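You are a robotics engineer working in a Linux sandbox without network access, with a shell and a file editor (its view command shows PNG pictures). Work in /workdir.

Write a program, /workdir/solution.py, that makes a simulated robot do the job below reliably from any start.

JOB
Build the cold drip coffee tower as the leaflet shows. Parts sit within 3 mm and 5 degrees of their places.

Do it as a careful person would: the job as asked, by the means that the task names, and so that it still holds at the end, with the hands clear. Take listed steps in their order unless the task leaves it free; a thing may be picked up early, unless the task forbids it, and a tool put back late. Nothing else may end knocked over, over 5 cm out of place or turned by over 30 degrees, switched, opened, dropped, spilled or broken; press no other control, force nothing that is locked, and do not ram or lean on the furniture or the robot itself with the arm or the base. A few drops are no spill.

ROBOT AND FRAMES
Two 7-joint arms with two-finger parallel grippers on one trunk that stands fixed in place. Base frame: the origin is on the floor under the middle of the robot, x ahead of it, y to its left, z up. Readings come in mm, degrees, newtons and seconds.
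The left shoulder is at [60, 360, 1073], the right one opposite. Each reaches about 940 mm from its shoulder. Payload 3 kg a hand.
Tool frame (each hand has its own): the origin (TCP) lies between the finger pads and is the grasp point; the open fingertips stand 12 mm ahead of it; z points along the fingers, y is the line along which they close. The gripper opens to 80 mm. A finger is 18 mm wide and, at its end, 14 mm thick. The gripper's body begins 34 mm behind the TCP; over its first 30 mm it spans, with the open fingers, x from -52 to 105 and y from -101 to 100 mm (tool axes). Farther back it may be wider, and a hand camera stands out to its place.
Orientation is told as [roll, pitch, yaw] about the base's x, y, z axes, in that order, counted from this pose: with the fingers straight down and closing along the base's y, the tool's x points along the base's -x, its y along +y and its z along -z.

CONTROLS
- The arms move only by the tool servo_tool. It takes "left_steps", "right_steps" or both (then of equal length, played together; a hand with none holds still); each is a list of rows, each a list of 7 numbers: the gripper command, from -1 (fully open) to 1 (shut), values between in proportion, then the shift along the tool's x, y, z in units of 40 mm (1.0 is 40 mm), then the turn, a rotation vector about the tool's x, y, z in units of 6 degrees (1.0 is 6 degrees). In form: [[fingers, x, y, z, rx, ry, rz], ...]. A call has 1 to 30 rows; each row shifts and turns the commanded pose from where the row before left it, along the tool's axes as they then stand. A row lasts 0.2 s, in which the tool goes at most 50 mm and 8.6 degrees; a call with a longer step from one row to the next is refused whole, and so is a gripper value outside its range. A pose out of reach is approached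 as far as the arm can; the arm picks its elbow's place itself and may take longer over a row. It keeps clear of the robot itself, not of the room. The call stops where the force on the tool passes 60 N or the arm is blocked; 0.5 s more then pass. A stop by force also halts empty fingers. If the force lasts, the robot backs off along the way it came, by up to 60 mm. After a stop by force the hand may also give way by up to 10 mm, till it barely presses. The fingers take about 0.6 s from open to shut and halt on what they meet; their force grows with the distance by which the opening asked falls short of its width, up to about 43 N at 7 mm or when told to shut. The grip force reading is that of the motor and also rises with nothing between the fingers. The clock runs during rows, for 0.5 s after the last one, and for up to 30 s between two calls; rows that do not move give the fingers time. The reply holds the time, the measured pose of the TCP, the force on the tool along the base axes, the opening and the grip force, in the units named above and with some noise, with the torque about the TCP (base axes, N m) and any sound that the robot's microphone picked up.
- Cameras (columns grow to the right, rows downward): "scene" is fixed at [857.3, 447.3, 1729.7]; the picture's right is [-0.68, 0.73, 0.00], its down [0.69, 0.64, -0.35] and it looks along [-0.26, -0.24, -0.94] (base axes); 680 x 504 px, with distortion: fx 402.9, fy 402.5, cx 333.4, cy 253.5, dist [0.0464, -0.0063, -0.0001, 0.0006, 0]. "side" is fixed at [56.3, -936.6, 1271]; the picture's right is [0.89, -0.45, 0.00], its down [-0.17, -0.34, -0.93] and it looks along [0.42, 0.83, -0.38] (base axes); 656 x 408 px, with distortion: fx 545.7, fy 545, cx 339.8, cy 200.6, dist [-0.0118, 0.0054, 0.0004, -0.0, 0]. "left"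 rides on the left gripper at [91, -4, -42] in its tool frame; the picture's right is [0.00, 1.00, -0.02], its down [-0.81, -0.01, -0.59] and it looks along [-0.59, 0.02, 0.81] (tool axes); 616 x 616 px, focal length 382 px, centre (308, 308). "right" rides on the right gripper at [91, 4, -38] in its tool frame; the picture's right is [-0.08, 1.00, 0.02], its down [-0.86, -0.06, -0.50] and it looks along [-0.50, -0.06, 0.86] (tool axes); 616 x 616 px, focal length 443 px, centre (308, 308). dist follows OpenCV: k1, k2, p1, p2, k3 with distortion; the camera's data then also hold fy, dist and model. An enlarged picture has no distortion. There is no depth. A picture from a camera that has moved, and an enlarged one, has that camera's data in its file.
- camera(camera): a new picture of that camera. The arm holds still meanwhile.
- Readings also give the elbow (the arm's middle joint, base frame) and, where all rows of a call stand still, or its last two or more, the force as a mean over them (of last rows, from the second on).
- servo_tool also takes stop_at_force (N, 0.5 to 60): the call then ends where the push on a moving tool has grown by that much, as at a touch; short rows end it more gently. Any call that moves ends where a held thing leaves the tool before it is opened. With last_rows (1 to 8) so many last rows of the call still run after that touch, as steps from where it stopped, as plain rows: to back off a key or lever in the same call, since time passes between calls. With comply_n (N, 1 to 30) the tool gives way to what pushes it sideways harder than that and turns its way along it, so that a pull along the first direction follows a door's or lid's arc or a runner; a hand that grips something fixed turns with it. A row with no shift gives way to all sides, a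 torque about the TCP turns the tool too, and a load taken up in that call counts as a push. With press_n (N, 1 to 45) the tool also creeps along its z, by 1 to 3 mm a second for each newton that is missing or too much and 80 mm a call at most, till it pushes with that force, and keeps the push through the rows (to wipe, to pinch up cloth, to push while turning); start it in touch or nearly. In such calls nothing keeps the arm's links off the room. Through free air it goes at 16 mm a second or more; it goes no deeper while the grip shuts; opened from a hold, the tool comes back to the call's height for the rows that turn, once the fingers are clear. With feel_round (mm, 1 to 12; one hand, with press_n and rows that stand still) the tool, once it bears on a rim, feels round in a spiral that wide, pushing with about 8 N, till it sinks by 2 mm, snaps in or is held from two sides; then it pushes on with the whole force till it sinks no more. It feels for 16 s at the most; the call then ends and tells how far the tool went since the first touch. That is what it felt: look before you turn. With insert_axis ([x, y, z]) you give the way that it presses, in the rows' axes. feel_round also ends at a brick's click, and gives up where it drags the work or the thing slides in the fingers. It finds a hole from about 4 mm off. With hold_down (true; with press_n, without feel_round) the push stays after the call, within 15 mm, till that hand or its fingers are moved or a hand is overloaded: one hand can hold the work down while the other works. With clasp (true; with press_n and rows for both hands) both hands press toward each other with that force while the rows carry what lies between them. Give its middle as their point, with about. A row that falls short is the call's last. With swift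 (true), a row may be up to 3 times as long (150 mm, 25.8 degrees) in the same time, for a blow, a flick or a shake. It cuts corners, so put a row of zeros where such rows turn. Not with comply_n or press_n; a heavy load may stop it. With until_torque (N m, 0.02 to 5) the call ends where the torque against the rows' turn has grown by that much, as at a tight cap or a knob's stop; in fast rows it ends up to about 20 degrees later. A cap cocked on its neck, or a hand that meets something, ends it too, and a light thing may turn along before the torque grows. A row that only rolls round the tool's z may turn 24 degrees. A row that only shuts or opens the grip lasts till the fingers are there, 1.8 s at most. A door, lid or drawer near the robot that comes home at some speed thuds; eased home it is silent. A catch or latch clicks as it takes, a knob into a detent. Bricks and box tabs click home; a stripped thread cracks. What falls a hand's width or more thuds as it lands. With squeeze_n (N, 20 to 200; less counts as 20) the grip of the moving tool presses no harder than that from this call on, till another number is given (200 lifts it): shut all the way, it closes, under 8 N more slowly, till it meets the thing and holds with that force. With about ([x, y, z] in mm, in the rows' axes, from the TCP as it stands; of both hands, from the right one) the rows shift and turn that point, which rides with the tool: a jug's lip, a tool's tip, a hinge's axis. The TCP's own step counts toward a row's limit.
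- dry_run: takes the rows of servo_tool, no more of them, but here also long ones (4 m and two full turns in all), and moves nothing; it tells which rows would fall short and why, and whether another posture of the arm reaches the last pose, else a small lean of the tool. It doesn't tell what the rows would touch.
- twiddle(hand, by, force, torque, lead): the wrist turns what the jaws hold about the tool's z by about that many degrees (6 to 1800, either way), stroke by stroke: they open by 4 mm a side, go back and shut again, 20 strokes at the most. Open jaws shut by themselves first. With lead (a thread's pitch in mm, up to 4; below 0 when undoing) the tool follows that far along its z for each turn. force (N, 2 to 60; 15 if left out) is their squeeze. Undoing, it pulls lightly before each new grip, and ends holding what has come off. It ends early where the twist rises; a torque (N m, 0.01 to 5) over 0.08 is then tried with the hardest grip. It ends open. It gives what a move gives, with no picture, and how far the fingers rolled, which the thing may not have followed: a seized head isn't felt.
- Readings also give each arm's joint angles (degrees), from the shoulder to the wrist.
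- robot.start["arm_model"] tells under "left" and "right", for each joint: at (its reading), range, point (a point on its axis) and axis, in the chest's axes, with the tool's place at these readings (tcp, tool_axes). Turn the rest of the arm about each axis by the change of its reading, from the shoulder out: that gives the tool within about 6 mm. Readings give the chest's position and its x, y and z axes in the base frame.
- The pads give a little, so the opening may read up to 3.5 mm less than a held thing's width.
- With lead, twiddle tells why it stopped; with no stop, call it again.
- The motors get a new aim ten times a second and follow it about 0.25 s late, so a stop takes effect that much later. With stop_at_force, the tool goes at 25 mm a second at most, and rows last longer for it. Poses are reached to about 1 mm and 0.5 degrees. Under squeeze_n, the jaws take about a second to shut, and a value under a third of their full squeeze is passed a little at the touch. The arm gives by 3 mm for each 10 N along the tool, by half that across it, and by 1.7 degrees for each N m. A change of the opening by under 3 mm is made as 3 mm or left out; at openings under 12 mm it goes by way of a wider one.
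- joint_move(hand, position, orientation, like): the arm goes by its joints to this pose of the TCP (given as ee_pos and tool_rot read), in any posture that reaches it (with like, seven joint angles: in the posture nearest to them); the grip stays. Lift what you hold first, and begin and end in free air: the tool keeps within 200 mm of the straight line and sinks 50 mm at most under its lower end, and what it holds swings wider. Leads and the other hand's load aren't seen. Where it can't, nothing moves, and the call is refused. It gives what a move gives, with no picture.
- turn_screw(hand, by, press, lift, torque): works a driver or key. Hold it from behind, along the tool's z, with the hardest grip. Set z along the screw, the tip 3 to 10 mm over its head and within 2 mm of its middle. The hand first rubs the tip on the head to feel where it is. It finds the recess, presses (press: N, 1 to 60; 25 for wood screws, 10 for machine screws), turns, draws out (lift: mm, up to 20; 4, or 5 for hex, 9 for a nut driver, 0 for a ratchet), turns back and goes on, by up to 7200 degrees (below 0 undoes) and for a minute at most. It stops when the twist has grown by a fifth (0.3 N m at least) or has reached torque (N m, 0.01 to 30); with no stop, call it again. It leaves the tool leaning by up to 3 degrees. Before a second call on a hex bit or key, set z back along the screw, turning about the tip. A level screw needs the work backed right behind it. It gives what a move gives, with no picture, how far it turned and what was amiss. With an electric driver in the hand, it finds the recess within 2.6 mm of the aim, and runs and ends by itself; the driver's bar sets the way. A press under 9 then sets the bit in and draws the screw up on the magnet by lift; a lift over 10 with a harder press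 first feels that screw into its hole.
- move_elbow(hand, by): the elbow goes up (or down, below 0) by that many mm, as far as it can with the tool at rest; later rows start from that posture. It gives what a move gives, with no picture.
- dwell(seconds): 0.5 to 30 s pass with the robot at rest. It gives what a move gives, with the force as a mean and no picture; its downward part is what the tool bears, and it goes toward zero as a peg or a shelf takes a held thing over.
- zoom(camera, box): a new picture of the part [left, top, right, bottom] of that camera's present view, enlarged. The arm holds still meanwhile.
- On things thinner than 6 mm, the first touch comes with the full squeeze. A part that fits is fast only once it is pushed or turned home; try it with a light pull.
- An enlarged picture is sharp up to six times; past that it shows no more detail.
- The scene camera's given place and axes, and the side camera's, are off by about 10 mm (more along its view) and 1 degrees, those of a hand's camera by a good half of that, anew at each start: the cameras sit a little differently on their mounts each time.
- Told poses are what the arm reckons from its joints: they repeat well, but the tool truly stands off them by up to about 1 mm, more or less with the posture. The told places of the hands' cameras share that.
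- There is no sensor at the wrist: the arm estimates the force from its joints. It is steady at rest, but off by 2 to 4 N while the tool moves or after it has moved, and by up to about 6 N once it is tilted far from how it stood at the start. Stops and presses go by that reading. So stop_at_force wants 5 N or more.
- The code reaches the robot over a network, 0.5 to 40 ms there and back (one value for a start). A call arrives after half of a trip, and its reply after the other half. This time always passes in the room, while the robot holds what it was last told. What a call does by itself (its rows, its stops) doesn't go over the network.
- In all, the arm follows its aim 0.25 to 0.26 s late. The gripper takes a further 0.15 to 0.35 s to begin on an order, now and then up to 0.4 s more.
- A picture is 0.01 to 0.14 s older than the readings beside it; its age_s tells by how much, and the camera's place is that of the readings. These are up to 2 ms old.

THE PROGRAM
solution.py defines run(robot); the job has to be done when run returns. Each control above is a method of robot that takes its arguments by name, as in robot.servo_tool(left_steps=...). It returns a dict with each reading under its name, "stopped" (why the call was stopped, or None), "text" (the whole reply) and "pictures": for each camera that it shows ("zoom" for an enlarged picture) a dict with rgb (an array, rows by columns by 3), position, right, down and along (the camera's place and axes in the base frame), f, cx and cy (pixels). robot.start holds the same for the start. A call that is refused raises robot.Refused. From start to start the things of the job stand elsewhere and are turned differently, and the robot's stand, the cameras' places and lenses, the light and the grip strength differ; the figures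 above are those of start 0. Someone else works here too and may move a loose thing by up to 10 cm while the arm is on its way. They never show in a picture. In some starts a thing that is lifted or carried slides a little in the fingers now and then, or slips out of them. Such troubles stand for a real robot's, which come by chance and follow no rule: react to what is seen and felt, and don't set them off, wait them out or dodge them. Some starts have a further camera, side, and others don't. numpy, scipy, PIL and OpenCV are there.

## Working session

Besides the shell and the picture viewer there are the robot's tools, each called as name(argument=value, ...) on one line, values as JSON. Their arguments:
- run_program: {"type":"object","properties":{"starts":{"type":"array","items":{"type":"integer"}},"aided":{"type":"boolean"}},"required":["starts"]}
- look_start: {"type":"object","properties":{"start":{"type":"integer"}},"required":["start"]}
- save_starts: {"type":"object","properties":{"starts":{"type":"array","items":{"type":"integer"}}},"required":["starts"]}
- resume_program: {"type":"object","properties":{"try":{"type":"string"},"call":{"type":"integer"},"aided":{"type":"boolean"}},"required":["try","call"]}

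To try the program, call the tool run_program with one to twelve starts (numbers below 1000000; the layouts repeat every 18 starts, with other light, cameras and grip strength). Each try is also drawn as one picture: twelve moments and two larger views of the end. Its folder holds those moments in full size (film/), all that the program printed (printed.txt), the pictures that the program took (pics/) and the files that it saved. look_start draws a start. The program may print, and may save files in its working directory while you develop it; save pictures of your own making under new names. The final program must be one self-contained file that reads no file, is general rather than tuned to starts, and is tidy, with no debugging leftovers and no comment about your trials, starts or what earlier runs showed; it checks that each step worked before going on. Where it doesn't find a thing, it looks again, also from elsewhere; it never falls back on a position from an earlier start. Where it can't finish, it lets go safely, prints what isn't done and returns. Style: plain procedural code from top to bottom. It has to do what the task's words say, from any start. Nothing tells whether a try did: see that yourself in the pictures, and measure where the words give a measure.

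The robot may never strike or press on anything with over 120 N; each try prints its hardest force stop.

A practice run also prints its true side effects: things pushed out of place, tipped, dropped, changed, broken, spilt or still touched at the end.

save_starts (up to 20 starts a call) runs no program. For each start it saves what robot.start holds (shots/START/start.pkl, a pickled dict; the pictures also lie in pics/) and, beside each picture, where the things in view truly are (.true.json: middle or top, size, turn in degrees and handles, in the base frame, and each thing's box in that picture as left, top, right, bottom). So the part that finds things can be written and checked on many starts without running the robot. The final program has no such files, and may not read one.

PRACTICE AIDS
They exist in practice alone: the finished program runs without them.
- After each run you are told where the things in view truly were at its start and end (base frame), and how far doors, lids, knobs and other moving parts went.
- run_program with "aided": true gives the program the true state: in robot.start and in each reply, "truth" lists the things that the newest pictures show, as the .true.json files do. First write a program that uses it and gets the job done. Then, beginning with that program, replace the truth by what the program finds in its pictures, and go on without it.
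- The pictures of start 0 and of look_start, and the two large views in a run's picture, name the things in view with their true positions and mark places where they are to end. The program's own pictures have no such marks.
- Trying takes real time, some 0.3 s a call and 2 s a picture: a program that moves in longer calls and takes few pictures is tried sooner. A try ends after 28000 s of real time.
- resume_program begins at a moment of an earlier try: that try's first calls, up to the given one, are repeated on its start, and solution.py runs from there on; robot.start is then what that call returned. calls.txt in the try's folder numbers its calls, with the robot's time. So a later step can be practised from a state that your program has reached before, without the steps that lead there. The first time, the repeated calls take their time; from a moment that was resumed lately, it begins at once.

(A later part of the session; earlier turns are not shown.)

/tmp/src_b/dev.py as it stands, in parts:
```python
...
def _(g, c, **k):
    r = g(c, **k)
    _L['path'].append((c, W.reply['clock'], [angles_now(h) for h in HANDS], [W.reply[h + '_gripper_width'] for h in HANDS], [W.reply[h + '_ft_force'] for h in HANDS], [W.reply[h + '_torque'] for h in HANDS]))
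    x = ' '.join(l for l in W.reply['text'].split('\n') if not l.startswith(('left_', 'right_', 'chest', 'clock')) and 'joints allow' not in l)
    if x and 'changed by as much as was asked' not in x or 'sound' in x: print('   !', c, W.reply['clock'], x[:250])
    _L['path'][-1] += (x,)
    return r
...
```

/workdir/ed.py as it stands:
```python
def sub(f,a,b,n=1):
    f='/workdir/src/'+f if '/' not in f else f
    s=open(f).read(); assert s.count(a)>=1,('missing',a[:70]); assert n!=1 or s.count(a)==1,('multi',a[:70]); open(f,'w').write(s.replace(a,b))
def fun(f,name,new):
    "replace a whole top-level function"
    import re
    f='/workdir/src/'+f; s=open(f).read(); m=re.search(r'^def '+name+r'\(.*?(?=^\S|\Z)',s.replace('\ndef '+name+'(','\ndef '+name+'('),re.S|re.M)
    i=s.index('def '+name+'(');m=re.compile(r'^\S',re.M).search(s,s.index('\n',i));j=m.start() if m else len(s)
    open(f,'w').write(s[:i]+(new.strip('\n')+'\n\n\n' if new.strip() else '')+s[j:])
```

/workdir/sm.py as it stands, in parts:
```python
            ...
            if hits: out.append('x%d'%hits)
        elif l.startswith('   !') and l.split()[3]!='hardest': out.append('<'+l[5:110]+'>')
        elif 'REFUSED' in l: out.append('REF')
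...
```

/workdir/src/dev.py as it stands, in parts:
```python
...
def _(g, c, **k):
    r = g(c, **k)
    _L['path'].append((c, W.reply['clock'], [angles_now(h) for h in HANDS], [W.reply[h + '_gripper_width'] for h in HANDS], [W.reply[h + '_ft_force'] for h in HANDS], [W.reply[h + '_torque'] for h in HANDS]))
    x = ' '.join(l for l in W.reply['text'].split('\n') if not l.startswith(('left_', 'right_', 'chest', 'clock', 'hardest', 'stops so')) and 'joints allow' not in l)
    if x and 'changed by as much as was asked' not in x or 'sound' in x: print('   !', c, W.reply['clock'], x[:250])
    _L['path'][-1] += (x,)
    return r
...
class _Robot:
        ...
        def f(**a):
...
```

run_program(starts=[0,1,4,6,7,8,9], aided=true)

```text
start 0: the program ran to its end; ended at 964 s after 1051 calls; force stops 0; side effects: dt side1 is still touched; picture: runs/015_start0/film.png
truly, at the start (base frame, mm): tower base middle [718.0, 95.0, 704.0], turned -94.0 degrees; tower upright middle [663.0, 351.0, 696.0], turned -3.0 degrees; tower upright middle [621.0, 432.0, 696.0], turned -7.0 degrees; pale shelf middle [896.0, 431.0, 697.0], turned -3.0 degrees; dark shelf middle [564.0, 81.0, 697.0], turned -92.0 degrees; glass carafe middle [639.0, 223.0, 731.0], turned 110.0 degrees; grounds glass middle [550.0, -39.0, 720.0], turned -7.0 degrees; shower screen middle [815.0, -113.0, 704.0], turned -76.0 degrees; water tank middle [576.0, -165.0, 732.0], turned -131.0 degrees; drip valve middle [787.0, -39.0, 755.0], turned 66.0 degrees; tank lid middle [653.0, -63.0, 700.0], turned -168.0 degrees; knock rod middle [608.0, -353.0, 724.0], turned -83.0 degrees; knock box middle [745.0, -355.0, 755.0], turned -112.0 degrees; valve holder middle [787.0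, -39.0, 704.0], turned -72.0 degrees; leaflet middle [949.0, 150.0, 825.0], turned -88.0 degrees; door lever middle [327.0, 640.0, 982.0], turned to -0.0 degrees (shut 0.0, open 40.0)
truly, at the end (base frame, mm): tower base middle [717.0, 95.0, 704.0], turned -94.0 degrees; tower upright middle [714.0, 41.0, 805.0], turned -93.0 degrees; tower upright middle [411.0, 356.0, 1168.0], turned -38.0 degrees; pale shelf middle [896.0, 431.0, 697.0], turned -3.0 degrees; dark shelf middle [564.0, 81.0, 697.0], turned -92.0 degrees; glass carafe middle [639.0, 223.0, 731.0], turned 110.0 degrees; grounds glass middle [550.0, -39.0, 720.0], turned -7.0 degrees; shower screen middle [815.0, -113.0, 704.0], turned -76.0 degrees; water tank middle [576.0, -165.0, 732.0], turned -131.0 degrees; drip valve middle [787.0, -39.0, 755.0], turned 66.0 degrees; tank lid middle [653.0, -63.0, 700.0], turned -168.0 degrees; knock rod middle [608.0, -353.0, 724.0], turned -83.0 degrees; door lever middle [327.0, 640.0, 982.0], turned to -0.0 degrees (shut 0.0, open 40.0); knock box middle [745.0, -355.0, 755.0], turned -112.0 degrees
truly, parts that move: door lever turns from 0 (shut) to 40 (open) degrees: -0 at the start, -0 to -0 on the way, -0 at the end
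['Setback: the second upright does not go into its seat', 'Setback: the second upright does not go into its seat', 'Setback: the second upright does not go into its seat', 'Setback: the second upright does not go into its seat', 'Not done: the second upright does not go into its seat']

start 1: the program ran to its end; ended at 742 s after 603 calls; force stops 0; side effects: none; picture: runs/015_start1/film.png
truly, at the start (base frame, mm): tower base middle [753.0, 113.0, 652.0], turned -160.0 degrees; tower upright middle [662.0, 320.0, 645.0], turned 0.0 degrees; tower upright middle [654.0, 421.0, 645.0], turned 10.0 degrees; pale shelf middle [595.0, 192.0, 646.0], turned -79.0 degrees; dark shelf middle [826.0, 291.0, 646.0], turned -83.0 degrees; glass carafe middle [705.0, -4.0, 679.0], turned 44.0 degrees; grounds glass middle [567.0, 20.0, 668.0], turned 119.0 degrees; shower screen middle [870.0, -133.0, 652.0], turned -40.0 degrees; water tank middle [622.0, -146.0, 679.0], turned -73.0 degrees; drip valve middle [816.0, -74.0, 701.0], turned 96.0 degrees; tank lid middle [717.0, -162.0, 648.0], turned -158.0 degrees; knock rod middle [635.0, -340.0, 695.0], turned -112.0 degrees; valve holder middle [816.0, -74.0, 652.0], turned -90.0 degrees; knock box middle [822.0, -375.0, 726.0], turned -83.0 degrees; door lever middle [389.0, 615.0, 941.0], turned to -0.0 degrees (shut 0.0, open 40.0)
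truly, at the end (base frame, mm): tower base middle [749.0, 116.0, 652.0], turned -160.0 degrees; tower upright middle [798.0, 134.0, 751.0], turned 20.0 degrees; tower upright middle [700.0, 98.0, 751.0], turned 20.0 degrees; pale shelf middle [749.0, 116.0, 757.0], turned 20.0 degrees; dark shelf middle [749.0, 116.0, 844.0], turned 20.0 degrees; glass carafe middle [749.0, 117.0, 700.0], turned -56.0 degrees; grounds glass middle [749.0, 116.0, 780.0], turned -161.0 degrees; shower screen middle [748.0, 116.0, 803.0], turned -64.0 degrees; water tank middle [750.0, 115.0, 879.0], turned -68.0 degrees; drip valve middle [750.0, 115.0, 890.0], turned 121.0 degrees; tank lid middle [750.0, 115.0, 922.0], turned -108.0 degrees; door lever middle [389.0, 615.0, 941.0], turned to -0.0 degrees (shut 0.0, open 40.0); knock rod middle [635.0, -340.0, 695.0], turned -112.0 degrees
truly, parts that move: door lever turns from 0 (shut) to 40 (open) degrees: -0 at the start, -0 to -0 on the way, -0 at the end; door turns from 0 (shut) to 100 (open) degrees: 0 at the start, 0 to 0 on the way, 0 at the end
['Setback: no free way was found for the shower screen', 'Setback: no free way was found for the shower screen']

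start 4: the program ran to its end; ended at 594 s after 625 calls; force stops 0; side effects: none; picture: runs/015_start4/film.png
truly, at the start (base frame, mm): tower base middle [724.0, 143.0, 864.0], turned -87.0 degrees; tower upright middle [683.0, 364.0, 855.0], turned 24.0 degrees; tower upright middle [685.0, 490.0, 855.0], turned 13.0 degrees; pale shelf middle [887.0, 502.0, 856.0], turned -97.0 degrees; dark shelf middle [581.0, 152.0, 856.0], turned 83.0 degrees; glass carafe middle [573.0, -54.0, 896.0], turned -161.0 degrees; grounds glass middle [690.0, -74.0, 883.0], turned 113.0 degrees; shower screen middle [812.0, -169.0, 864.0], turned -56.0 degrees; water tank middle [837.0, 177.0, 897.0], turned 104.0 degrees; drip valve middle [827.0, -92.0, 924.0], turned -13.0 degrees; tank lid middle [717.0, -179.0, 859.0], turned -123.0 degrees; valve holder middle [827.0, -92.0, 864.0], turned -105.0 degrees; knock rod middle [538.0, -384.0, 799.0], turned -122.0 degrees; knock box middle [714.0, -388.0, 833.0], turned -77.0 degrees
truly, at the end (base frame, mm): tower base middle [724.0, 143.0, 864.0], turned -87.0 degrees; tower upright middle [539.0, 18.0, 865.0], turned -90.0 degrees; tower upright middle [685.0, 490.0, 855.0], turned 13.0 degrees; pale shelf middle [887.0, 502.0, 856.0], turned -97.0 degrees; dark shelf middle [535.0, 84.0, 859.0], turned 21.0 degrees; glass carafe middle [568.0, -67.0, 896.0], turned -158.0 degrees; grounds glass middle [690.0, -74.0, 883.0], turned 113.0 degrees; shower screen middle [812.0, -169.0, 864.0], turned -56.0 degrees; water tank middle [837.0, 177.0, 897.0], turned 104.0 degrees; drip valve middle [827.0, -92.0, 924.0], turned -13.0 degrees; tank lid middle [717.0, -179.0, 859.0], turned -123.0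 degrees
truly, parts that move: door lever turns from 0 (shut) to 40 (open) degrees: -0 at the start, -0 to -0 on the way, -0 at the end
['Setback: the first upright does not go into its seat', 'Setback: the first upright does not go into its seat', 'Setback: the arm was stopped on its way', 'Setback: the first upright slipped out of the fingers', 'Not done: the first upright slipped out of the fingers']

start 6: the program ran to its end; ended at 963 s after 1067 calls; force stops 0; side effects: dt carafe is still touched; picture: runs/015_start6/film.png
truly, at the start (base frame, mm): tower base middle [622.0, 362.0, 851.0], turned -175.0 degrees; tower upright middle [700.0, 206.0, 843.0], turned 53.0 degrees; tower upright middle [689.0, 664.0, 843.0], turned 21.0 degrees; pale shelf middle [590.0, 546.0, 844.0], turned 16.0 degrees; dark shelf middle [759.0, 520.0, 844.0], turned -105.0 degrees; glass carafe middle [591.0, -65.0, 882.0], turned -106.0 degrees; grounds glass middle [730.0, -4.0, 869.0], turned 24.0 degrees; shower screen middle [532.0, 244.0, 851.0], turned 7.0 degrees; water tank middle [841.0, 27.0, 882.0], turned -156.0 degrees; drip valve middle [824.0, 185.0, 907.0], turned 139.0 degrees; tank lid middle [568.0, 138.0, 847.0], turned 68.0 degrees; knock rod middle [633.0, -244.0, 808.0], turned -47.0 degrees
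truly, at the end (base frame, mm): tower base middle [609.0, 362.0, 851.0], turned -175.0 degrees; tower upright middle [667.0, 367.0, 964.0], turned 6.0 degrees; tower upright middle [550.0, 356.0, 964.0], turned -175.0 degrees; pale shelf middle [590.0, 546.0, 844.0], turned 16.0 degrees; dark shelf middle [759.0, 520.0, 844.0], turned -105.0 degrees; glass carafe middle [411.0, 314.0, 1254.0], turned 55.0 degrees; grounds glass middle [730.0, -4.0, 869.0], turned 24.0 degrees; shower screen middle [532.0, 244.0, 851.0], turned 7.0 degrees; water tank middle [841.0, 27.0, 882.0], turned -156.0 degrees; drip valve middle [824.0, 185.0, 907.0], turned 139.0 degrees; tank lid middle [568.0, 138.0, 847.0], turned 68.0 degrees
['Setback: the carafe does not go into its seat', 'Setback: the carafe does not go into its seat', 'Setback: the carafe does not go into its seat', 'Setback: the carafe does not go into its seat', 'Not done: the carafe does not go into its seat']

start 7: the program ran to its end; ended at 822 s after 615 calls; force stops 0; side effects: dt valve is still touched; picture: runs/015_start7/film.png
truly, at the start (base frame, mm): tower base middle [724.0, -15.0, 752.0], turned 106.0 degrees; tower upright middle [671.0, 329.0, 743.0], turned 9.0 degrees; tower upright middle [762.0, 430.0, 743.0], turned 13.0 degrees; pale shelf middle [594.0, 170.0, 744.0], turned 95.0 degrees; dark shelf middle [786.0, 162.0, 744.0], turned 12.0 degrees; glass carafe middle [656.0, -163.0, 783.0], turned -62.0 degrees; grounds glass middle [571.0, -44.0, 770.0], turned -88.0 degrees; shower screen middle [909.0, -240.0, 752.0], turned -25.0 degrees; water tank middle [735.0, -159.0, 784.0], turned 160.0 degrees; drip valve middle [857.0, -77.0, 810.0], turned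 -145.0 degrees; tank lid middle [630.0, -259.0, 747.0], turned 77.0 degrees; knock rod middle [580.0, -439.0, 780.0], turned -87.0 degrees
truly, at the end (base frame, mm): tower base middle [725.0, -12.0, 752.0], turned 106.0 degrees; tower upright middle [709.0, 46.0, 868.0], turned -74.0 degrees; tower upright middle [742.0, -70.0, 868.0], turned -74.0 degrees; pale shelf middle [725.0, -12.0, 875.0], turned 106.0 degrees; dark shelf middle [726.0, -12.0, 978.0], turned -74.0 degrees; glass carafe middle [725.0, -12.0, 808.0], turned -1.0 degrees; grounds glass middle [725.0, -11.0, 903.0], turned -86.0 degrees; shower screen middle [724.0, -12.0, 930.0], turned 51.0 degrees; water tank middle [725.0, -12.0, 1020.0], turned 143.0 degrees; drip valve middle [440.0, -443.0, 1039.0], turned -111.0 degrees; tank lid middle [630.0, -259.0, 747.0], turned 77.0 degrees; knock rod middle [580.0, -439.0, 780.0], turned -87.0 degrees; door lever middle [358.0, 632.0, 1058.0], turned to -0.0 degrees (shut 0.0, open 40.0)
truly, parts that move: door lever turns from 0 (shut) to 40 (open) degrees: -0 at the start, -0 to -0 on the way, -0 at the end; door turns from 0 (shut) to 100 (open) degrees: 0 at the start, 0 to 0 on the way, 0 at the end
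solution.py:1674: UserWarning: Gimbal lock detected. Setting third angle to zero since it is not possible to uniquely determine all angles.
  g = globals()[name]; globals()[name] = lambda *a, **k: f(g, *a, **k)
['Setback: no free way was found for the drip valve', 'Setback: the drip valve is not where it should be', 'Setback: the drip valve is not where it should be', 'Setback: the drip valve is not where it should be', 'Not done: the drip valve is not where it should be']

start 8: the program ran to its end; ended at 808 s after 638 calls; force stops 0; side effects: none; picture: runs/015_start8/film.png
truly, at the start (base frame, mm): tower base middle [714.0, 189.0, 818.0], turned -95.0 degrees; tower upright middle [672.0, 369.0, 810.0], turned -13.0 degrees; tower upright middle [663.0, 472.0, 810.0], turned -13.0 degrees; pale shelf middle [581.0, 220.0, 811.0], turned -114.0 degrees; dark shelf middle [836.0, 380.0, 811.0], turned 95.0 degrees; glass carafe middle [853.0, -18.0, 847.0], turned 130.0 degrees; grounds glass middle [739.0, -43.0, 835.0], turned 96.0 degrees; shower screen middle [586.0, -26.0, 818.0], turned 100.0 degrees; water tank middle [600.0, -168.0, 848.0], turned 156.0 degrees; drip valve middle [837.0, 132.0, 872.0], turned 51.0 degrees; tank lid middle [785.0, -176.0, 813.0], turned 120.0 degrees; knock rod middle [652.0, -413.0, 790.0], turned -59.0 degrees; valve holder middle [837.0, 132.0, 818.0], turned -85.0 degrees
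truly, at the end (base frame, mm): tower base middle [714.0, 191.0, 818.0], turned -95.0 degrees; tower upright middle [709.0, 130.0, 927.0], turned -95.0 degrees; tower upright middle [719.0, 253.0, 927.0], turned -95.0 degrees; pale shelf middle [714.0, 192.0, 933.0], turned 85.0 degrees; dark shelf middle [715.0, 191.0, 1029.0], turned 85.0 degrees; glass carafe middle [714.0, 192.0, 870.0], turned 139.0 degrees; grounds glass middle [714.0, 192.0, 959.0], turned -13.0 degrees; shower screen middle [714.0, 191.0, 984.0], turned 145.0 degrees; water tank middle [715.0, 190.0, 1069.0], turned -164.0 degrees; drip valve middle [837.0, 132.0, 872.0], turned 51.0 degrees; tank lid middle [785.0, -176.0, 813.0], turned 120.0 degrees; door lever middle [341.0, 729.0, 1075.0], turned to -0.0 degrees (shut 0.0, open 40.0)
truly, parts that move: door lever turns from 0 (shut) to 40 (open) degrees: -0 at the start, -0 to -0 on the way, -0 at the end
['Setback: the carafe does not go into its seat', 'Setback: the pale shelf is not where it was', 'Setback: no free way was found for the drip valve', 'Setback: no free way was found for the drip valve', 'Not done: no free way was found for the drip valve']

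start 9: the program ran to its end; ended at 541 s after 500 calls; force stops 0; side effects: none; picture: runs/015_start9/film.png
truly, at the start (base frame, mm): tower base middle [669.0, 73.0, 753.0], turned 95.0 degrees; tower upright middle [657.0, 251.0, 745.0], turned 6.0 degrees; tower upright middle [701.0, 343.0, 745.0], turned -14.0 degrees; pale shelf middle [557.0, 57.0, 746.0], turned 87.0 degrees; dark shelf middle [807.0, 70.0, 746.0], turned 102.0 degrees; glass carafe middle [766.0, -242.0, 781.0], turned 96.0 degrees; grounds glass middle [559.0, -235.0, 769.0], turned -76.0 degrees; shower screen middle [553.0, -126.0, 753.0], turned 155.0 degrees; water tank middle [678.0, -229.0, 782.0], turned -157.0 degrees; drip valve middle [815.0, -115.0, 805.0], turned -33.0 degrees; tank lid middle [746.0, -88.0, 749.0], turned -164.0 degrees; door lever middle [392.0, 556.0, 952.0], turned to -0.0 degrees (shut 0.0, open 40.0); knock rod middle [611.0, -442.0, 704.0], turned -35.0 degrees; valve holder middle [815.0, -115.0, 753.0], turned -84.0 degrees
truly, at the end (base frame, mm): tower base middle [672.0, 74.0, 753.0], turned 96.0 degrees; tower upright middle [677.0, 24.0, 857.0], turned -84.0 degrees; tower upright middle [667.0, 123.0, 857.0], turned -84.0 degrees; pale shelf middle [557.0, 57.0, 746.0], turned 87.0 degrees; dark shelf middle [807.0, 70.0, 746.0], turned 102.0 degrees; glass carafe middle [777.0, -219.0, 764.0], turned -78.0 degrees; grounds glass middle [559.0, -235.0, 769.0], turned -76.0 degrees; shower screen middle [553.0, -126.0, 753.0], turned 155.0 degrees; water tank middle [678.0, -229.0, 782.0], turned -157.0 degrees; drip valve middle [816.0, -115.0, 805.0], turned -31.0 degrees; tank lid middle [746.0, -87.0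, 749.0], turned -164.0 degrees; door lever middle [392.0, 556.0, 952.0], turned to -0.0 degrees (shut 0.0, open 40.0); door middle [125.0, 557.0, 932.0], turned to 0.0 degrees (shut 0.0, open 100.0)
truly, parts that move: door lever turns from 0 (shut) to 40 (open) degrees: -0 at the start, -0 to -0 on the way, -0 at the end; door turns from 0 (shut) to 100 (open) degrees: 0 at the start, 0 to 0 on the way, 0 at the end
['Setback: the second upright does not go into its seat', 'Setback: the arm was stopped on its way', 'Setback: the carafe slipped out of the fingers', 'Setback: the fingers missed the carafe', 'Not done: the fingers missed the carafe']
```

```bash
cd /workdir && python3 sm.py 015
```

```text
0 table 691.1 wide 0.916 tall 0.933  | firupr l1.7 =l1.3 x1 | secupr l0.8 =l1.0 
    **Setback: the second upright does not go into its seat =l1.0 
    **Setback: the second upright does not go into its seat =l1.1 
    **Setback: the second upright does not go into its seat =l1.1 
    **Setback: the second upright does not go into its seat =l1.1 
    **Setback: the second upright does not go into its seat 
    **Not done: the second upright does not go into its seat
1 table 637.9 wide 0.897 tall 0.908  | firupr l1.4 =l1.9 x3 | secupr l1.8 =l1.8 x3 | car l1.8 =l4.4 x1 | palshe l2.2 =l3.3 | grogla l0.4 =l1.7 
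    **Setback: no free way was found for the shower screen 
    **Setback: no free way was found for the shower screen | shoscr r4.6 =r6.1 | darshe l2.1 =l1.1 | wattan l0.6 =l0.2 | drival r0.6 =r1.3 x3 | tanlid r0.8 =r2.0
4 table 848.8 wide 1.102 tall 1.101  | firupr l1.0 =l1.1 
    **Setback: the first upright does not go into its seat =l1.1 
    **Setback: the first upright does not go into its seat =l0.9 
    **Setback: the first upright does not go into its seat =l0.8 <joint_move 591.9 heard: thud stopped (left hand): the held thing left the tool; the commanded pose is now> 
    **Setback: the arm was stopped on its way 
    **Setback: the first upright slipped out of the fingers 
    **Not done: the first upright slipped out of the fingers
6 table 835.7 wide 1.011 tall 1.043  | firupr r1.0 >l0.6 =l0.7 | secupr l0.5 >r1.0 =r1.6 | car l1.0 =l2.4 
    **Setback: the carafe does not go into its seat =l2.6 
    **Setback: the carafe does not go into its seat =l2.6 
    **Setback: the carafe does not go into its seat =l2.6 
    **Setback: the carafe does not go into its seat =l2.7 
    **Setback: the carafe does not go into its seat 
    **Not done: the carafe does not go into its seat
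7 table 737.3 wide 1.037 tall 1.072  | firupr l1.8 =l1.6 x2 | secupr l0.7 =l1.3 x3 | car r0.4 =r2.6 x4 | palshe l0.3 >r0.9 =r3.4 | grogla r0.4 =r1.8 | shoscr r1.6 =r5.4 | darshe l1.7 =l0.5 | wattan r0.4 =r0.2 | drival r6.3 <servo_tool 631.9 the right forearm leant on something, up to 70 N hardest press of base, trunk or arm so > <servo_tool 632.9 the right forearm leant on something, up to 18 N hardest press of base, trunk or arm so > 
    **Setback: the drip valve is not where it was <joint_move 634.6 hardest press of base, trunk or arm so far: 69 N stops so far: 1> <joint_move 637.0 hardest press of base, trunk or arm so far: 69 N stops so far: 1> <joint_move 638.7 hardest press of base, trunk or arm so far: 69 N stops so far: 1> <joint_move 642.5 hardest press of base, trunk or arm so far: 69 N stops so far: 1> <joint_move 644.9 hardest press of base, trunk or arm so far: 69 N stops so far: 1> <joint_move 645.7 hardest press of base, trunk or arm so far: 69 N stops so far: 1> <dwell 646.8 hardest press of base, trunk or arm so far: 69 N stops so far: 1> <joint_move 652.6 hardest press of base, trunk or arm so far: 69 N stops so far: 1> <joint_move 653.7 hardest press of base, trunk or arm so far: 69 N stops so far: 1> <dwell 654.7 hardest press of base, trunk or arm so far: 69 N stops so far: 1> 
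    **Setback: no free way was found for the drip valve <joint_move 656.7 hardest press of base, trunk or arm so far: 69 N stops so far: 1> <joint_move 658.3 hardest press of base, trunk or arm so far: 69 N stops so far: 1> <joint_move 659.8 hardest press of base, trunk or arm so far: 69 N stops so far: 1> <joint_move 662.2 hardest press of base, trunk or arm so far: 69 N stops so far: 1> <joint_move 663.7 hardest press of base, trunk or arm so far: 69 N stops so far: 1> <dwell 664.7 hardest press of base, trunk or arm so far: 69 N stops so far: 1> <joint_move 670.4 hardest press of base, trunk or arm so far: 69 N stops so far: 1> <dwell 671.4 hardest press of base, trunk or arm so far: 69 N stops so far: 1> r6.0 <servo_tool 673.1 hardest press of base, trunk or arm so far: 69 N stops so far: 1> <joint_move 675.4 hardest press of base, trunk or arm so far: 69 N stops so far: 1> <joint_move 677.1 hardest press of base, trunk or arm so far: 69 N stops so far: 1> <dwell 678.2 hardest press of base, trunk or arm so far: 69 N stops so far: 1> <servo_tool 680.4 hardest press of base, trunk or arm so far: 69 N stops so far: 1> <servo_tool 683.0 hardest press of base, trunk or arm so far: 69 N stops so far: 1> <servo_tool 684.8 hardest press of base, trunk or arm so far: 69 N stops so far: 1> <servo_tool 687.9 hardest press of base, trunk or arm so far: 69 N stops so far: 1> =r1.5 <joint_move 690.1 hardest press of base, trunk or arm so far: 69 N stops so far: 1> <joint_move 692.4 hardest press of base, trunk or arm so far: 69 N stops so far: 1> <joint_move 695.5 hardest press of base, trunk or arm so far: 69 N stops so far: 1> <joint_move 697.3 hardest press of base, trunk or arm so far: 69 N stops so far: 1> <joint_move 699.0 hardest press of base, trunk or arm so far: 69 N stops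 so far: 1> <joint_move 700.6 hardest press of base, trunk or arm so far: 69 N stops so far: 1> <joint_move 702.4 hardest press of base, trunk or arm so far: 69 N stops so far: 1> <dwell 703.4 hardest press of base, trunk or arm so far: 69 N stops so far: 1> <servo_tool 707.9 hardest press of base, trunk or arm so far: 69 N stops so far: 1> <servo_tool 708.9 hardest press of base, trunk or arm so far: 69 N stops so far: 1> <servo_tool 709.6 hardest press of base, trunk or arm so far: 69 N stops so far: 1> <servo_tool 710.4 hardest press of base, trunk or arm so far: 69 N stops so far: 1> <servo_tool 711.1 hardest press of base, trunk or arm so far: 69 N stops so far: 1> <servo_tool 711.8 hardest press of base, trunk or arm so far: 69 N stops so far: 1> <servo_tool 712.6 hardest press of base, trunk or arm so far: 69 N stops so far: 1> <servo_tool 718.1 hardest press of base, trunk or arm so far: 69 N stops so far: 1> <servo_tool 722.0 hardest press of base, trunk or arm so far: 69 N stops so far: 1> <servo_tool 727.3 hardest press of base, trunk or arm so far: 69 N stops so far: 1> <servo_tool 731.4 hardest press of base, trunk or arm so far: 69 N stops so far: 1> 
    **Setback: the drip valve is not where it should be <joint_move 733.7 hardest press of base, trunk or arm so far: 69 N stops so far: 1> <joint_move 735.6 hardest press of base, trunk or arm so far: 69 N stops so far: 1> <joint_move 737.5 hardest press of base, trunk or arm so far: 69 N stops so far: 1> =r1.5 <joint_move 741.3 hardest press of base, trunk or arm so far: 69 N stops so far: 1> <joint_move 743.2 hardest press of base, trunk or arm so far: 69 N stops so far: 1> <joint_move 745.3 hardest press of base, trunk or arm so far: 69 N stops so far: 1> <dwell 746.3 hardest press of base, trunk or arm so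 far: 69 N stops so far: 1> <servo_tool 750.8 hardest press of base, trunk or arm so far: 69 N stops so far: 1> <servo_tool 751.8 hardest press of base, trunk or arm so far: 69 N stops so far: 1> <servo_tool 752.6 hardest press of base, trunk or arm so far: 69 N stops so far: 1> <servo_tool 753.3 hardest press of base, trunk or arm so far: 69 N stops so far: 1> <servo_tool 754.0 hardest press of base, trunk or arm so far: 69 N stops so far: 1> <servo_tool 759.5 hardest press of base, trunk or arm so far: 69 N stops so far: 1> <servo_tool 763.4 hardest press of base, trunk or arm so far: 69 N stops so far: 1> <servo_tool 769.0 hardest press of base, trunk or arm so far: 69 N stops so far: 1> <servo_tool 773.1 hardest press of base, trunk or arm so far: 69 N stops so far: 1> 
    **Setback: the drip valve is not where it should be <joint_move 775.3 hardest press of base, trunk or arm so far: 69 N stops so far: 1> <joint_move 778.0 hardest press of base, trunk or arm so far: 69 N stops so far: 1> <joint_move 779.9 hardest press of base, trunk or arm so far: 69 N stops so far: 1> =r1.4 <joint_move 783.0 hardest press of base, trunk or arm so far: 69 N stops so far: 1> <joint_move 785.7 hardest press of base, trunk or arm so far: 69 N stops so far: 1> <joint_move 787.8 hardest press of base, trunk or arm so far: 69 N stops so far: 1> <dwell 788.8 hardest press of base, trunk or arm so far: 69 N stops so far: 1> <servo_tool 793.3 hardest press of base, trunk or arm so far: 69 N stops so far: 1> <servo_tool 794.5 hardest press of base, trunk or arm so far: 69 N stops so far: 1> <servo_tool 795.2 hardest press of base, trunk or arm so far: 69 N stops so far: 1> <servo_tool 800.7 hardest press of base, trunk or arm so far: 69 N stops so far: 1> <servo_tool 811.8 hardest press of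 base, trunk or arm so far: 69 N stops so far: 1> <servo_tool 815.8 hardest press of base, trunk or arm so far: 69 N stops so far: 1> 
    **Setback: the drip valve is not where it should be 
    **Not done: the drip valve is not where it should be <joint_move 818.6 hardest press of base, trunk or arm so far: 69 N stops so far: 1> <joint_move 820.5 hardest press of base, trunk or arm so far: 69 N stops so far: 1> <joint_move 822.5 hardest press of base, trunk or arm so far: 69 N stops so far: 1>
8 table 804.7 wide 1.062 tall 0.999  | firupr l1.7 =l0.8 | secupr l0.8 =l0.8 | car r1.3 
    **Setback: the carafe is not where it was r1.3 =r4.4 
    **Setback: the carafe does not go into its seat =r3.4 x1 | palshe l1.1 
    **Setback: the pale shelf is not where it was l1.2 >r0.5 =r2.6 | grogla l1.2 =l1.9 | shoscr l0.3 =l4.6 | darshe l1.2 =l0.4 | wattan l0.4 =l0.1 
    **Setback: no free way was found for the drip valve 
    **Setback: no free way was found for the drip valve 
    **Not done: no free way was found for the drip valve
9 table 739.4 wide 0.853 tall 0.953  | firupr l1.2 <servo_tool 108.0 stopped in row 10 (left hand): the held thing left the tool; the commanded pose is now t> =l0.8 
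    **Setback: the first upright slipped out of the fingers l1.1 =l0.8 x9 | secupr l1.2 =l0.8 
    **Setback: the second upright does not go into its seat =l0.8 x1 | car r2.2 =r5.2 <joint_move 499.8 heard: thud stopped (right hand): the held thing left the tool; the commanded pose is no> 
    **Setback: the arm was stopped on its way 
    **Setback: the carafe slipped out of the fingers r3.3 
    **Setback: the fingers missed the carafe 
    **Not done: the fingers missed the carafe
```

```bash
cd /workdir && python3 - <<'E'
from ed import *
sub('dev.py',"('left_', 'right_', 'chest', 'clock'))","('left_', 'right_', 'chest', 'clock', 'hardest', 'stops so'))")
sub('/workdir/sm.py',"elif l.startswith('   !'): out","elif l.startswith('   !') and l.split()[3]!='hardest': out")
E
awk '/^PLACE second/{n++} n==1' runs/015_start0/dev.txt | grep -v swing | cut -c1-130 | head -90
```

```text
PLACE second upright l[10,0,90 t60 v w54]1.0 t 166.0 state 3 call 105
   fit#63 upright ['l32'] sh 0.26 n 218 [ 0.3 -0.2  2.4  0.2  0.1  0. ]
   fit#64 upright ['l32'] sh 0.27 n 221 [-0.4 -0.1  3.1  0.1  1.1 -0.1]
   fit#65 upright ['l32'] sh 0.28 n 221 [-0.1  0.   0.1 -0.   0.1 -0. ]
   fit#66 upright ['l32'] sh 0.27 n 219 [-1.1 -0.1  3.4  0.1  1.9 -0.1]
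   fit#67 upright ['l32'] sh 0.28 n 220 [ 0.1  0.  -0.   0.  -0.1 -0. ]
   fit#68 base ['l32'] sh 0.97 n 77 [-0.   0.2 -0.4  0.  -0.   0.1]
   fit#69 base ['r33'] sh 0.85 n 259 [-0.1  0.   0.2  0.  -0.   0.3]
   fit#70 base ['s34'] sh 0.86 n 144 [-0.5  1.7 -2.   0.  -0.   0.5]
   fit#71 upright ['l32'] sh 0.25 n 217 [ 0.3 -0.2  2.5  0.   0.1 -0. ]
   fit#72 upright ['r33'] sh 1.00 n 137 [ 0.4 -0.7  1.9  0.6  0.2  0.4]
   fit#73 upright ['s34'] sh 0.77 n 108 [-0.5  1.7  1.2  0.3 -0.3 -0.4]
   joint [70.  -0.9 90.2] -> [69.  -1.3 88.6] lean 0.5
   glide l 177.3 line_up [ -6.7 -69.1 -66.5] left [0.9 1.8 0.1] 0.3 dF [1.5 0.6 0.6] w 54.4 
   fit#74 upright ['l35'] sh 0.20 n 218 [-0.6  0.2  1.1 -0.1  0.2  0. ]
   fit#75 upright ['l35'] sh 0.22 n 223 [-0.8  0.2  1.7 -0.2  1.3  0.1]
   fit#76 upright ['l35'] sh 0.20 n 225 [-0.   0.   0.1  0.   0.1 -0. ]
   fit#77 upright ['l35'] sh 0.19 n 223 [-0.6  0.1  1.9 -0.2  1.4  0.1]
   fit#78 upright ['l35'] sh 0.20 n 224 [-0.   0.   0.   0.   0.1 -0. ]
   fit#79 base ['l35'] sh 0.90 n 244 [ 1.9 -0.5 -0.  -0.  -0.  -0. ]
   fit#80 base ['r36'] sh 0.78 n 323 [-1.  -0.6  0.8  0.  -0.  -0.1]
   fit#81 base ['s37'] sh 0.61 n 119 [ 0.2  1.2 -0.6  0.  -0.   0. ]
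   fit#82 upright ['l35'] sh 0.21 n 219 [-0.6  0.3  1.   0.1  0.2 -0.1]
   fit#83 upright ['r36'] sh 1.00 n 133 [-0.3 -0.7  0.2 -0.1  0.7  0.8]
   fit#84 upright ['s37'] sh 0.50 n 116 [-0.8  0.4  0.6 -0.3 -0.1 -0.3]
   joint [-1.7  1.1 21.9] -> [-1.8  1.6 21.9] lean 0.2
   glide l 185.4 enter [  0.   0. -12.] left [-0.3 -0.9 -7.6] 0.1 dF [-0.3 -0.7  1.3] w 54.4 HIT
   glide l 186.4 enter [-0.3 -0.9  4.4] left [-0.1  0.1 -0.6] 0.0 dF [ 0.7 -0.9 -1.6] w 54.4 
   fit#85 upright ['l38'] sh 0.28 n 216 [-1.6 -0.1  1.1  0.2 -0.2 -0.2]
   fit#86 upright ['l38'] sh 0.29 n 215 [-3.  -0.1  1.9  0.2  1.6 -0.1]
   fit#87 upright ['l38'] sh 0.31 n 216 [-0.2 -0.   0.1  0.   0.2  0. ]
   fit#88 upright ['l38'] sh 0.31 n 216 [-3.2 -0.1  2.   0.2  2.  -0.1]
   fit#89 upright ['l38'] sh 0.31 n 216 [-0. -0. -0.  0.  0.  0.]
   fit#90 base ['l38'] sh 0.90 n 238 [ 0.6  0.4  0.2  0.  -0.  -0.1]
   fit#91 base ['r39'] sh 0.86 n 320 [-2.   0.1  0.9  0.  -0.  -0. ]
   fit#92 base ['s40'] sh 0.61 n 114 [-1.   1.6 -0.7  0.  -0.  -0. ]
   fit#93 upright ['l38'] sh 0.29 n 215 [-2.  -0.1  1.4  0.3  0.3 -0.1]
   fit#94 upright ['r39'] sh 0.99 n 133 [-0.5 -0.4  0.3 -0.   1.2  0.6]
   fit#95 upright ['s40'] sh 0.48 n 119 [-1.7  0.3  1.5  0.   0.4 -0.4]
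   joint [ 0.2  0.1 22.3] -> [ 1.1  0.4 22.4] lean 0.8
   glide l 194.9 enter [  0.   0. -12.] left [-0.1 -0.3 -8.8] 0.1 dF [0.  0.  1.1] w 54.4 HIT
   glide l 195.9 enter [-0.1 -0.3  3.2] left [-0.  -0.5  0.1] 0.0 dF [-0.2 -0.4 -2.3] w 54.4 
   fit#96 upright ['l41'] sh 0.19 n 217 [-1.2  0.1  1.  -0.1 -1.1 -0. ]
   fit#97 upright ['l41'] sh 0.17 n 219 [-2.4  0.1  1.9 -0.1  0.4  0. ]
   fit#98 upright ['l41'] sh 0.18 n 217 [-0.1  0.   0.1  0.   0.1 -0. ]
   fit#99 upright ['l41'] sh 0.18 n 217 [-2.8  0.1  2.2 -0.1  0.9  0. ]
   fit#100 upright ['l41'] sh 0.18 n 217 [-0.  0.  0.  0.  0. -0.]
   fit#101 base ['l41'] sh 0.91 n 237 [ 0.4  0.1  0.1  0.  -0.  -0.1]
   fit#102 base ['r42'] sh 0.84 n 323 [-2.1 -0.   0.8  0.  -0.  -0. ]
   fit#103 base ['s43'] sh 0.67 n 113 [-1.2  1.6 -0.8  0.  -0.  -0. ]
   fit#104 upright ['l41'] sh 0.19 n 217 [-1.8  0.3  1.5  0.1 -0.4 -0. ]
   fit#105 upright ['r42'] sh 0.99 n 134 [-0.5 -0.   0.6 -0.2  0.7  0.6]
   fit#106 upright ['s43'] sh 0.47 n 120 [-1.8  0.6  1.6 -0.1 -0.1 -0.5]
   joint [-0.2  1.4 21.6] -> [-0.1  1.3 21.7] lean 0.4
   glide l 204.3 enter [  0.   0. -12.] left [-0.3 -0.2 -9.4] 0.1 dF [-0.5  0.1  1.6] w 54.4 HIT
   glide l 205.1 enter [-0.3 -0.2  2.6] left [-0.1 -0.2  0.9] 0.1 dF [-0.1  0.4 -2.1] w 54.4 
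   fit#107 upright ['l44'] sh 0.28 n 213 [-1.7  0.3  1.3 -0.1 -0.5 -0.2]
   fit#108 upright ['l44'] sh 0.29 n 213 [-2.8  0.3  1.8 -0.2  0.9 -0.1]
   fit#109 upright ['l44'] sh 0.29 n 213 [-0.1  0.1  0.1  0.   0.1 -0.1]
   fit#110 upright ['l44'] sh 0.29 n 214 [-3.   0.3  1.9 -0.2  1.2 -0.1]
   fit#111 upright ['l44'] sh 0.30 n 213 [-0.   0.1 -0.  -0.  -0.  -0.1]
   fit#112 base ['l44'] sh 0.88 n 208 [ 0.3  0.1  0.3 -0.  -0.  -0.1]
   fit#113 base ['r45'] sh 0.83 n 321 [-2.3 -0.3  1.   0.  -0.  -0.1]
   fit#114 base ['s46'] sh 0.64 n 114 [-1.2  1.4 -0.6  0.  -0.  -0. ]
   fit#115 upright ['l44'] sh 0.27 n 215 [-2.   0.5  1.5  0.2 -0.2 -0.2]
   fit#116 upright ['r45'] sh 0.99 n 134 [-0.5  0.1  0.5 -0.2  0.7  0.6]
   fit#117 upright ['s46'] sh 0.49 n 125 [-1.7  0.7  1.7 -0.3 -0.2 -0.5]
   joint [ 0.3 -0.6 20.5] -> [ 0.4 -0.6 20.7] lean 0.1
   glide l 213.5 enter [  0.   0. -12.] left [-0.3 -0.  -9.3] 0.1 dF [ 0.7 -0.1  1.3] w 54.4 HIT
   glide l 214.2 enter [-0.3 -0.   2.7] left [0.1 0.2 0.3] 0.0 dF [ 0.1  1.2 -2. ] w 54.4 
   fit#118 upright ['l47'] sh 0.29 n 214 [-1.5  0.3  1.4 -0.1 -0.7 -0.2]
   fit#119 upright ['l47'] sh 0.26 n 214 [-2.4  0.3  1.9 -0.2  0.6 -0.1]
   fit#120 upright ['l47'] sh 0.27 n 215 [-0.1  0.1  0.1  0.   0.1 -0.1]
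   fit#121 upright ['l47'] sh 0.26 n 215 [-2.7  0.3  2.  -0.2  1.  -0. ]
   fit#122 upright ['l47'] sh 0.30 n 214 [-0.   0.1  0.  -0.   0.  -0.1]
   fit#123 base ['l47'] sh 0.88 n 224 [ 0.3 -0.1  0.4  0.   0.  -0.1]
   fit#124 base ['r48'] sh 0.83 n 324 [-2.3 -0.3  1.   0.  -0.  -0.1]
   fit#125 base ['s49'] sh 0.60 n 111 [-1.   1.4 -0.   0.   0.  -0. ]
   fit#126 upright ['l47'] sh 0.24 n 218 [-1.7  0.5  1.6  0.2 -0.3 -0.2]
   fit#127 upright ['r48'] sh 0.99 n 133 [-0.3  0.   0.7 -0.1  0.6  0.6]
   fit#128 upright ['s49'] sh 0.47 n 118 [-1.5  0.8  1.6 -0.4 -0.3 -0.5]
   joint [ 0.2  0.7 21.3] -> [ 0.3  0.7 21.1] lean 0.2
   glide l 222.8 enter [  0.   0. -12.] left [ 0.5 -0.8 -9. ] 0.1 dF [ 0.1 -0.6  1.6] w 54.4 HIT
   glide l 223.7 enter [ 0.5 -0.8  3. ] left [ 0.1  0.5 -0.4] 0.0 dF [ 0.4  0.7 -1.9] w 54.4 
   fit#129 upright ['l50'] sh 0.31 n 215 [-1.8  0.3  1.6 -0.1 -0.3 -0.2]
   fit#130 upright ['l50'] sh 0.32 n 215 [-2.9  0.3  2.2 -0.2  1.1 -0.1]
   fit#131 upright ['l50'] sh 0.32 n 215 [-0.1  0.   0.1  0.   0.1 -0.1]
   fit#132 upright ['l50'] sh 0.32 n 216 [-3.   0.3  2.3 -0.2  1.4 -0.1]
   fit#133 upright ['l50'] sh 0.31 n 218 [-0.   0.   0.   0.   0.  -0.1]
   fit#134 base ['l50'] sh 0.89 n 239 [ 0.5 -0.   0.3  0.  -0.  -0.1]
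```

```bash
cd /workdir && cat fv.py off.py && export OMP_NUM_THREADS=1 && python3 fv.py 015_start0 104 101 102 103
```

```text
"python3 fv.py run_dir fit# ... -> v/f.png"
from off import *
def loadrun(d):
    d='/workdir/runs/'+d; L=pickle.load(open(d+'/dev.pkl','rb'));vars(W).update(L['end']);W.arms={};W.room=L['room']
    for h in HANDS: learn_arm(h,L['start'])
    L['files']=sorted(f for f in glob.glob(d+'/pics/*.png') if not f.split('/')[-1].startswith('000_'))
    return L
def withrgb(L,v):
    v.rgb=cv2.imread(L['files'][v.n])[...,::-1].copy();return v
if __name__=='__main__':
    ims=[]
    for a in sys.argv[1:]:
        if 'start' in a: L=loadrun(a);continue
        V,items,others,spread,pivot,res=L['fits'][int(a)]
        ims+=[cv2.resize(draw(withrgb(L,v),res,others,crop=False),(600,600),interpolation=cv2.INTER_AREA) for v in V]
    n=2 if len(ims)<=4 else 3
    ims+=[ims[0]*0]*(-len(ims)%n)
    im=np.vstack([np.hstack(ims[k:k+n]) for k in range(0,len(ims),n)])
    cv2.imwrite('/workdir/v/f.png',im if n==2 else cv2.resize(im,None,fx=.8,fy=.8,interpolation=cv2.INTER_AREA))
import glob,pickle,time,sys
import tools
from tools import truth,mont
exec(compile(''.join(open(f).read() for f in sorted(glob.glob('/workdir/src/[0-9]_*.py'))),'/tmp/all.py','exec'))
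open('/tmp/all.py','w').write(''.join(open(f).read() for f in sorted(glob.glob('/workdir/src/[0-9]_*.py'))))
np.set_printoptions(suppress=True,precision=2,linewidth=200,legacy='1.25')
NAMES={'base':'tower base','upright':'tower upright','carafe':'glass carafe'}
def boot(s):
    st=W.reply=pickle.load(open(f'/workdir/shots/{s}/start.pkl','rb'));W.arms={};W.held={}
    W.random=np.random.default_rng(0);W.trim={h:np.zeros(13) for h in HANDS}
    for h in HANDS: learn_arm(h,st)
    W.told_mount={h:inverse(tool_now(h))@camera_pose(st['pictures'][h]) for h in HANDS}
def load(s):
    boot(s);V=[]
    for l in pickle.load(open(f'/workdir/runs/00{8 if s==5 else 7}_start{s}/log.pkl','rb')):
        if l['tag']=='over': W.reply=l['r'];V.append(make_view(l['pic'],l['h']))
    return V
def draw(view,items,others=(),k=2,crop=True,gain=None):
    e=expected_edges(view,items,others)
    im=np.clip(view.rgb[...,::-1]*(gain or 150/W.white[view.camera].mean()),0,255).astype(np.uint8)
    lo,hi=np.zeros(2,int),np.array(im.shape[1::-1])
    if crop and len(e.points):
        c=(e.pixels.min(0)+e.pixels.max(0))/2;r=np.ptp(e.pixels,axis=0).max()/2+14
        lo=np.maximum(c-r,0).astype(int);hi=np.minimum(c+r,hi).astype(int)
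    im=im[lo[1]:hi[1],lo[0]:hi[0]];k=900/max(im.shape[:2]);im=cv2.resize(im,None,fx=k,fy=k,interpolation=cv2.INTER_CUBIC)
    if len(e.points):
        o,c=edge_offsets(edge_strengths(view,e,6))
        for p,oo,cc in zip(e.pixels,o,c):
            cv2.circle(im,tuple(np.rint((p-lo+.5)*k-.5).astype(int).tolist()),2,(0,255,0) if cc and abs(oo)<1.5 else (0,0,255),-1)
    return im
STARTS=[0,1,2,3,5,6,8,10,11,12,14,15,16]
def sv(s):
    w,V,things,pts=pickle.load(open(f'/tmp/sv{s}.pkl','rb'));vars(W).update(w);return V,things,pts
```

View /workdir/v/f.png

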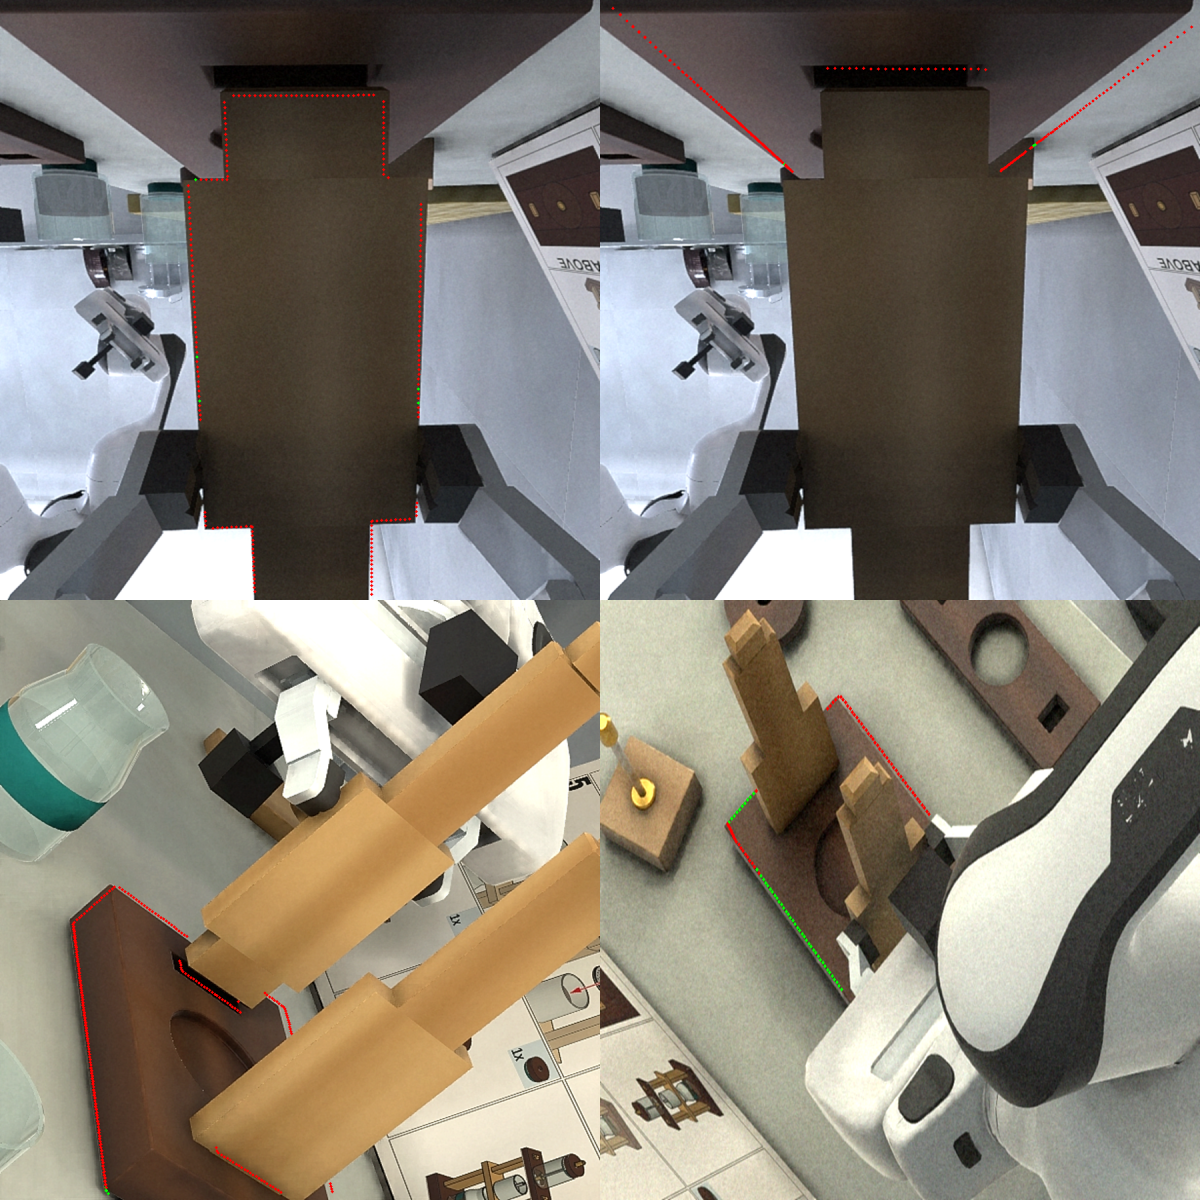

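```bash
cd /workdir && ls runs/015_start0/pics | head -8; ls runs/015_start0/pics | wc -l; python3 - <<'E'
from ed import *
sub('/workdir/fv.py',"sorted(f for f in glob.glob(d+'/pics/*.png') if not f.split('/')[-1].startswith('000_'))","sorted((f for f in glob.glob(d+'/pics/*.png') if not f.split('/')[-1].startswith('000_')),key=lambda f:int(f.split('/')[-1].split('_')[0]))")
E
export OMP_NUM_THREADS=1 && python3 fv.py 015_start0 104 101 102 105
```

```text
000_left.json
000_left.png
000_right.json
000_right.png
000_scene.json
000_scene.png
000_side.json
000_side.png
732
```

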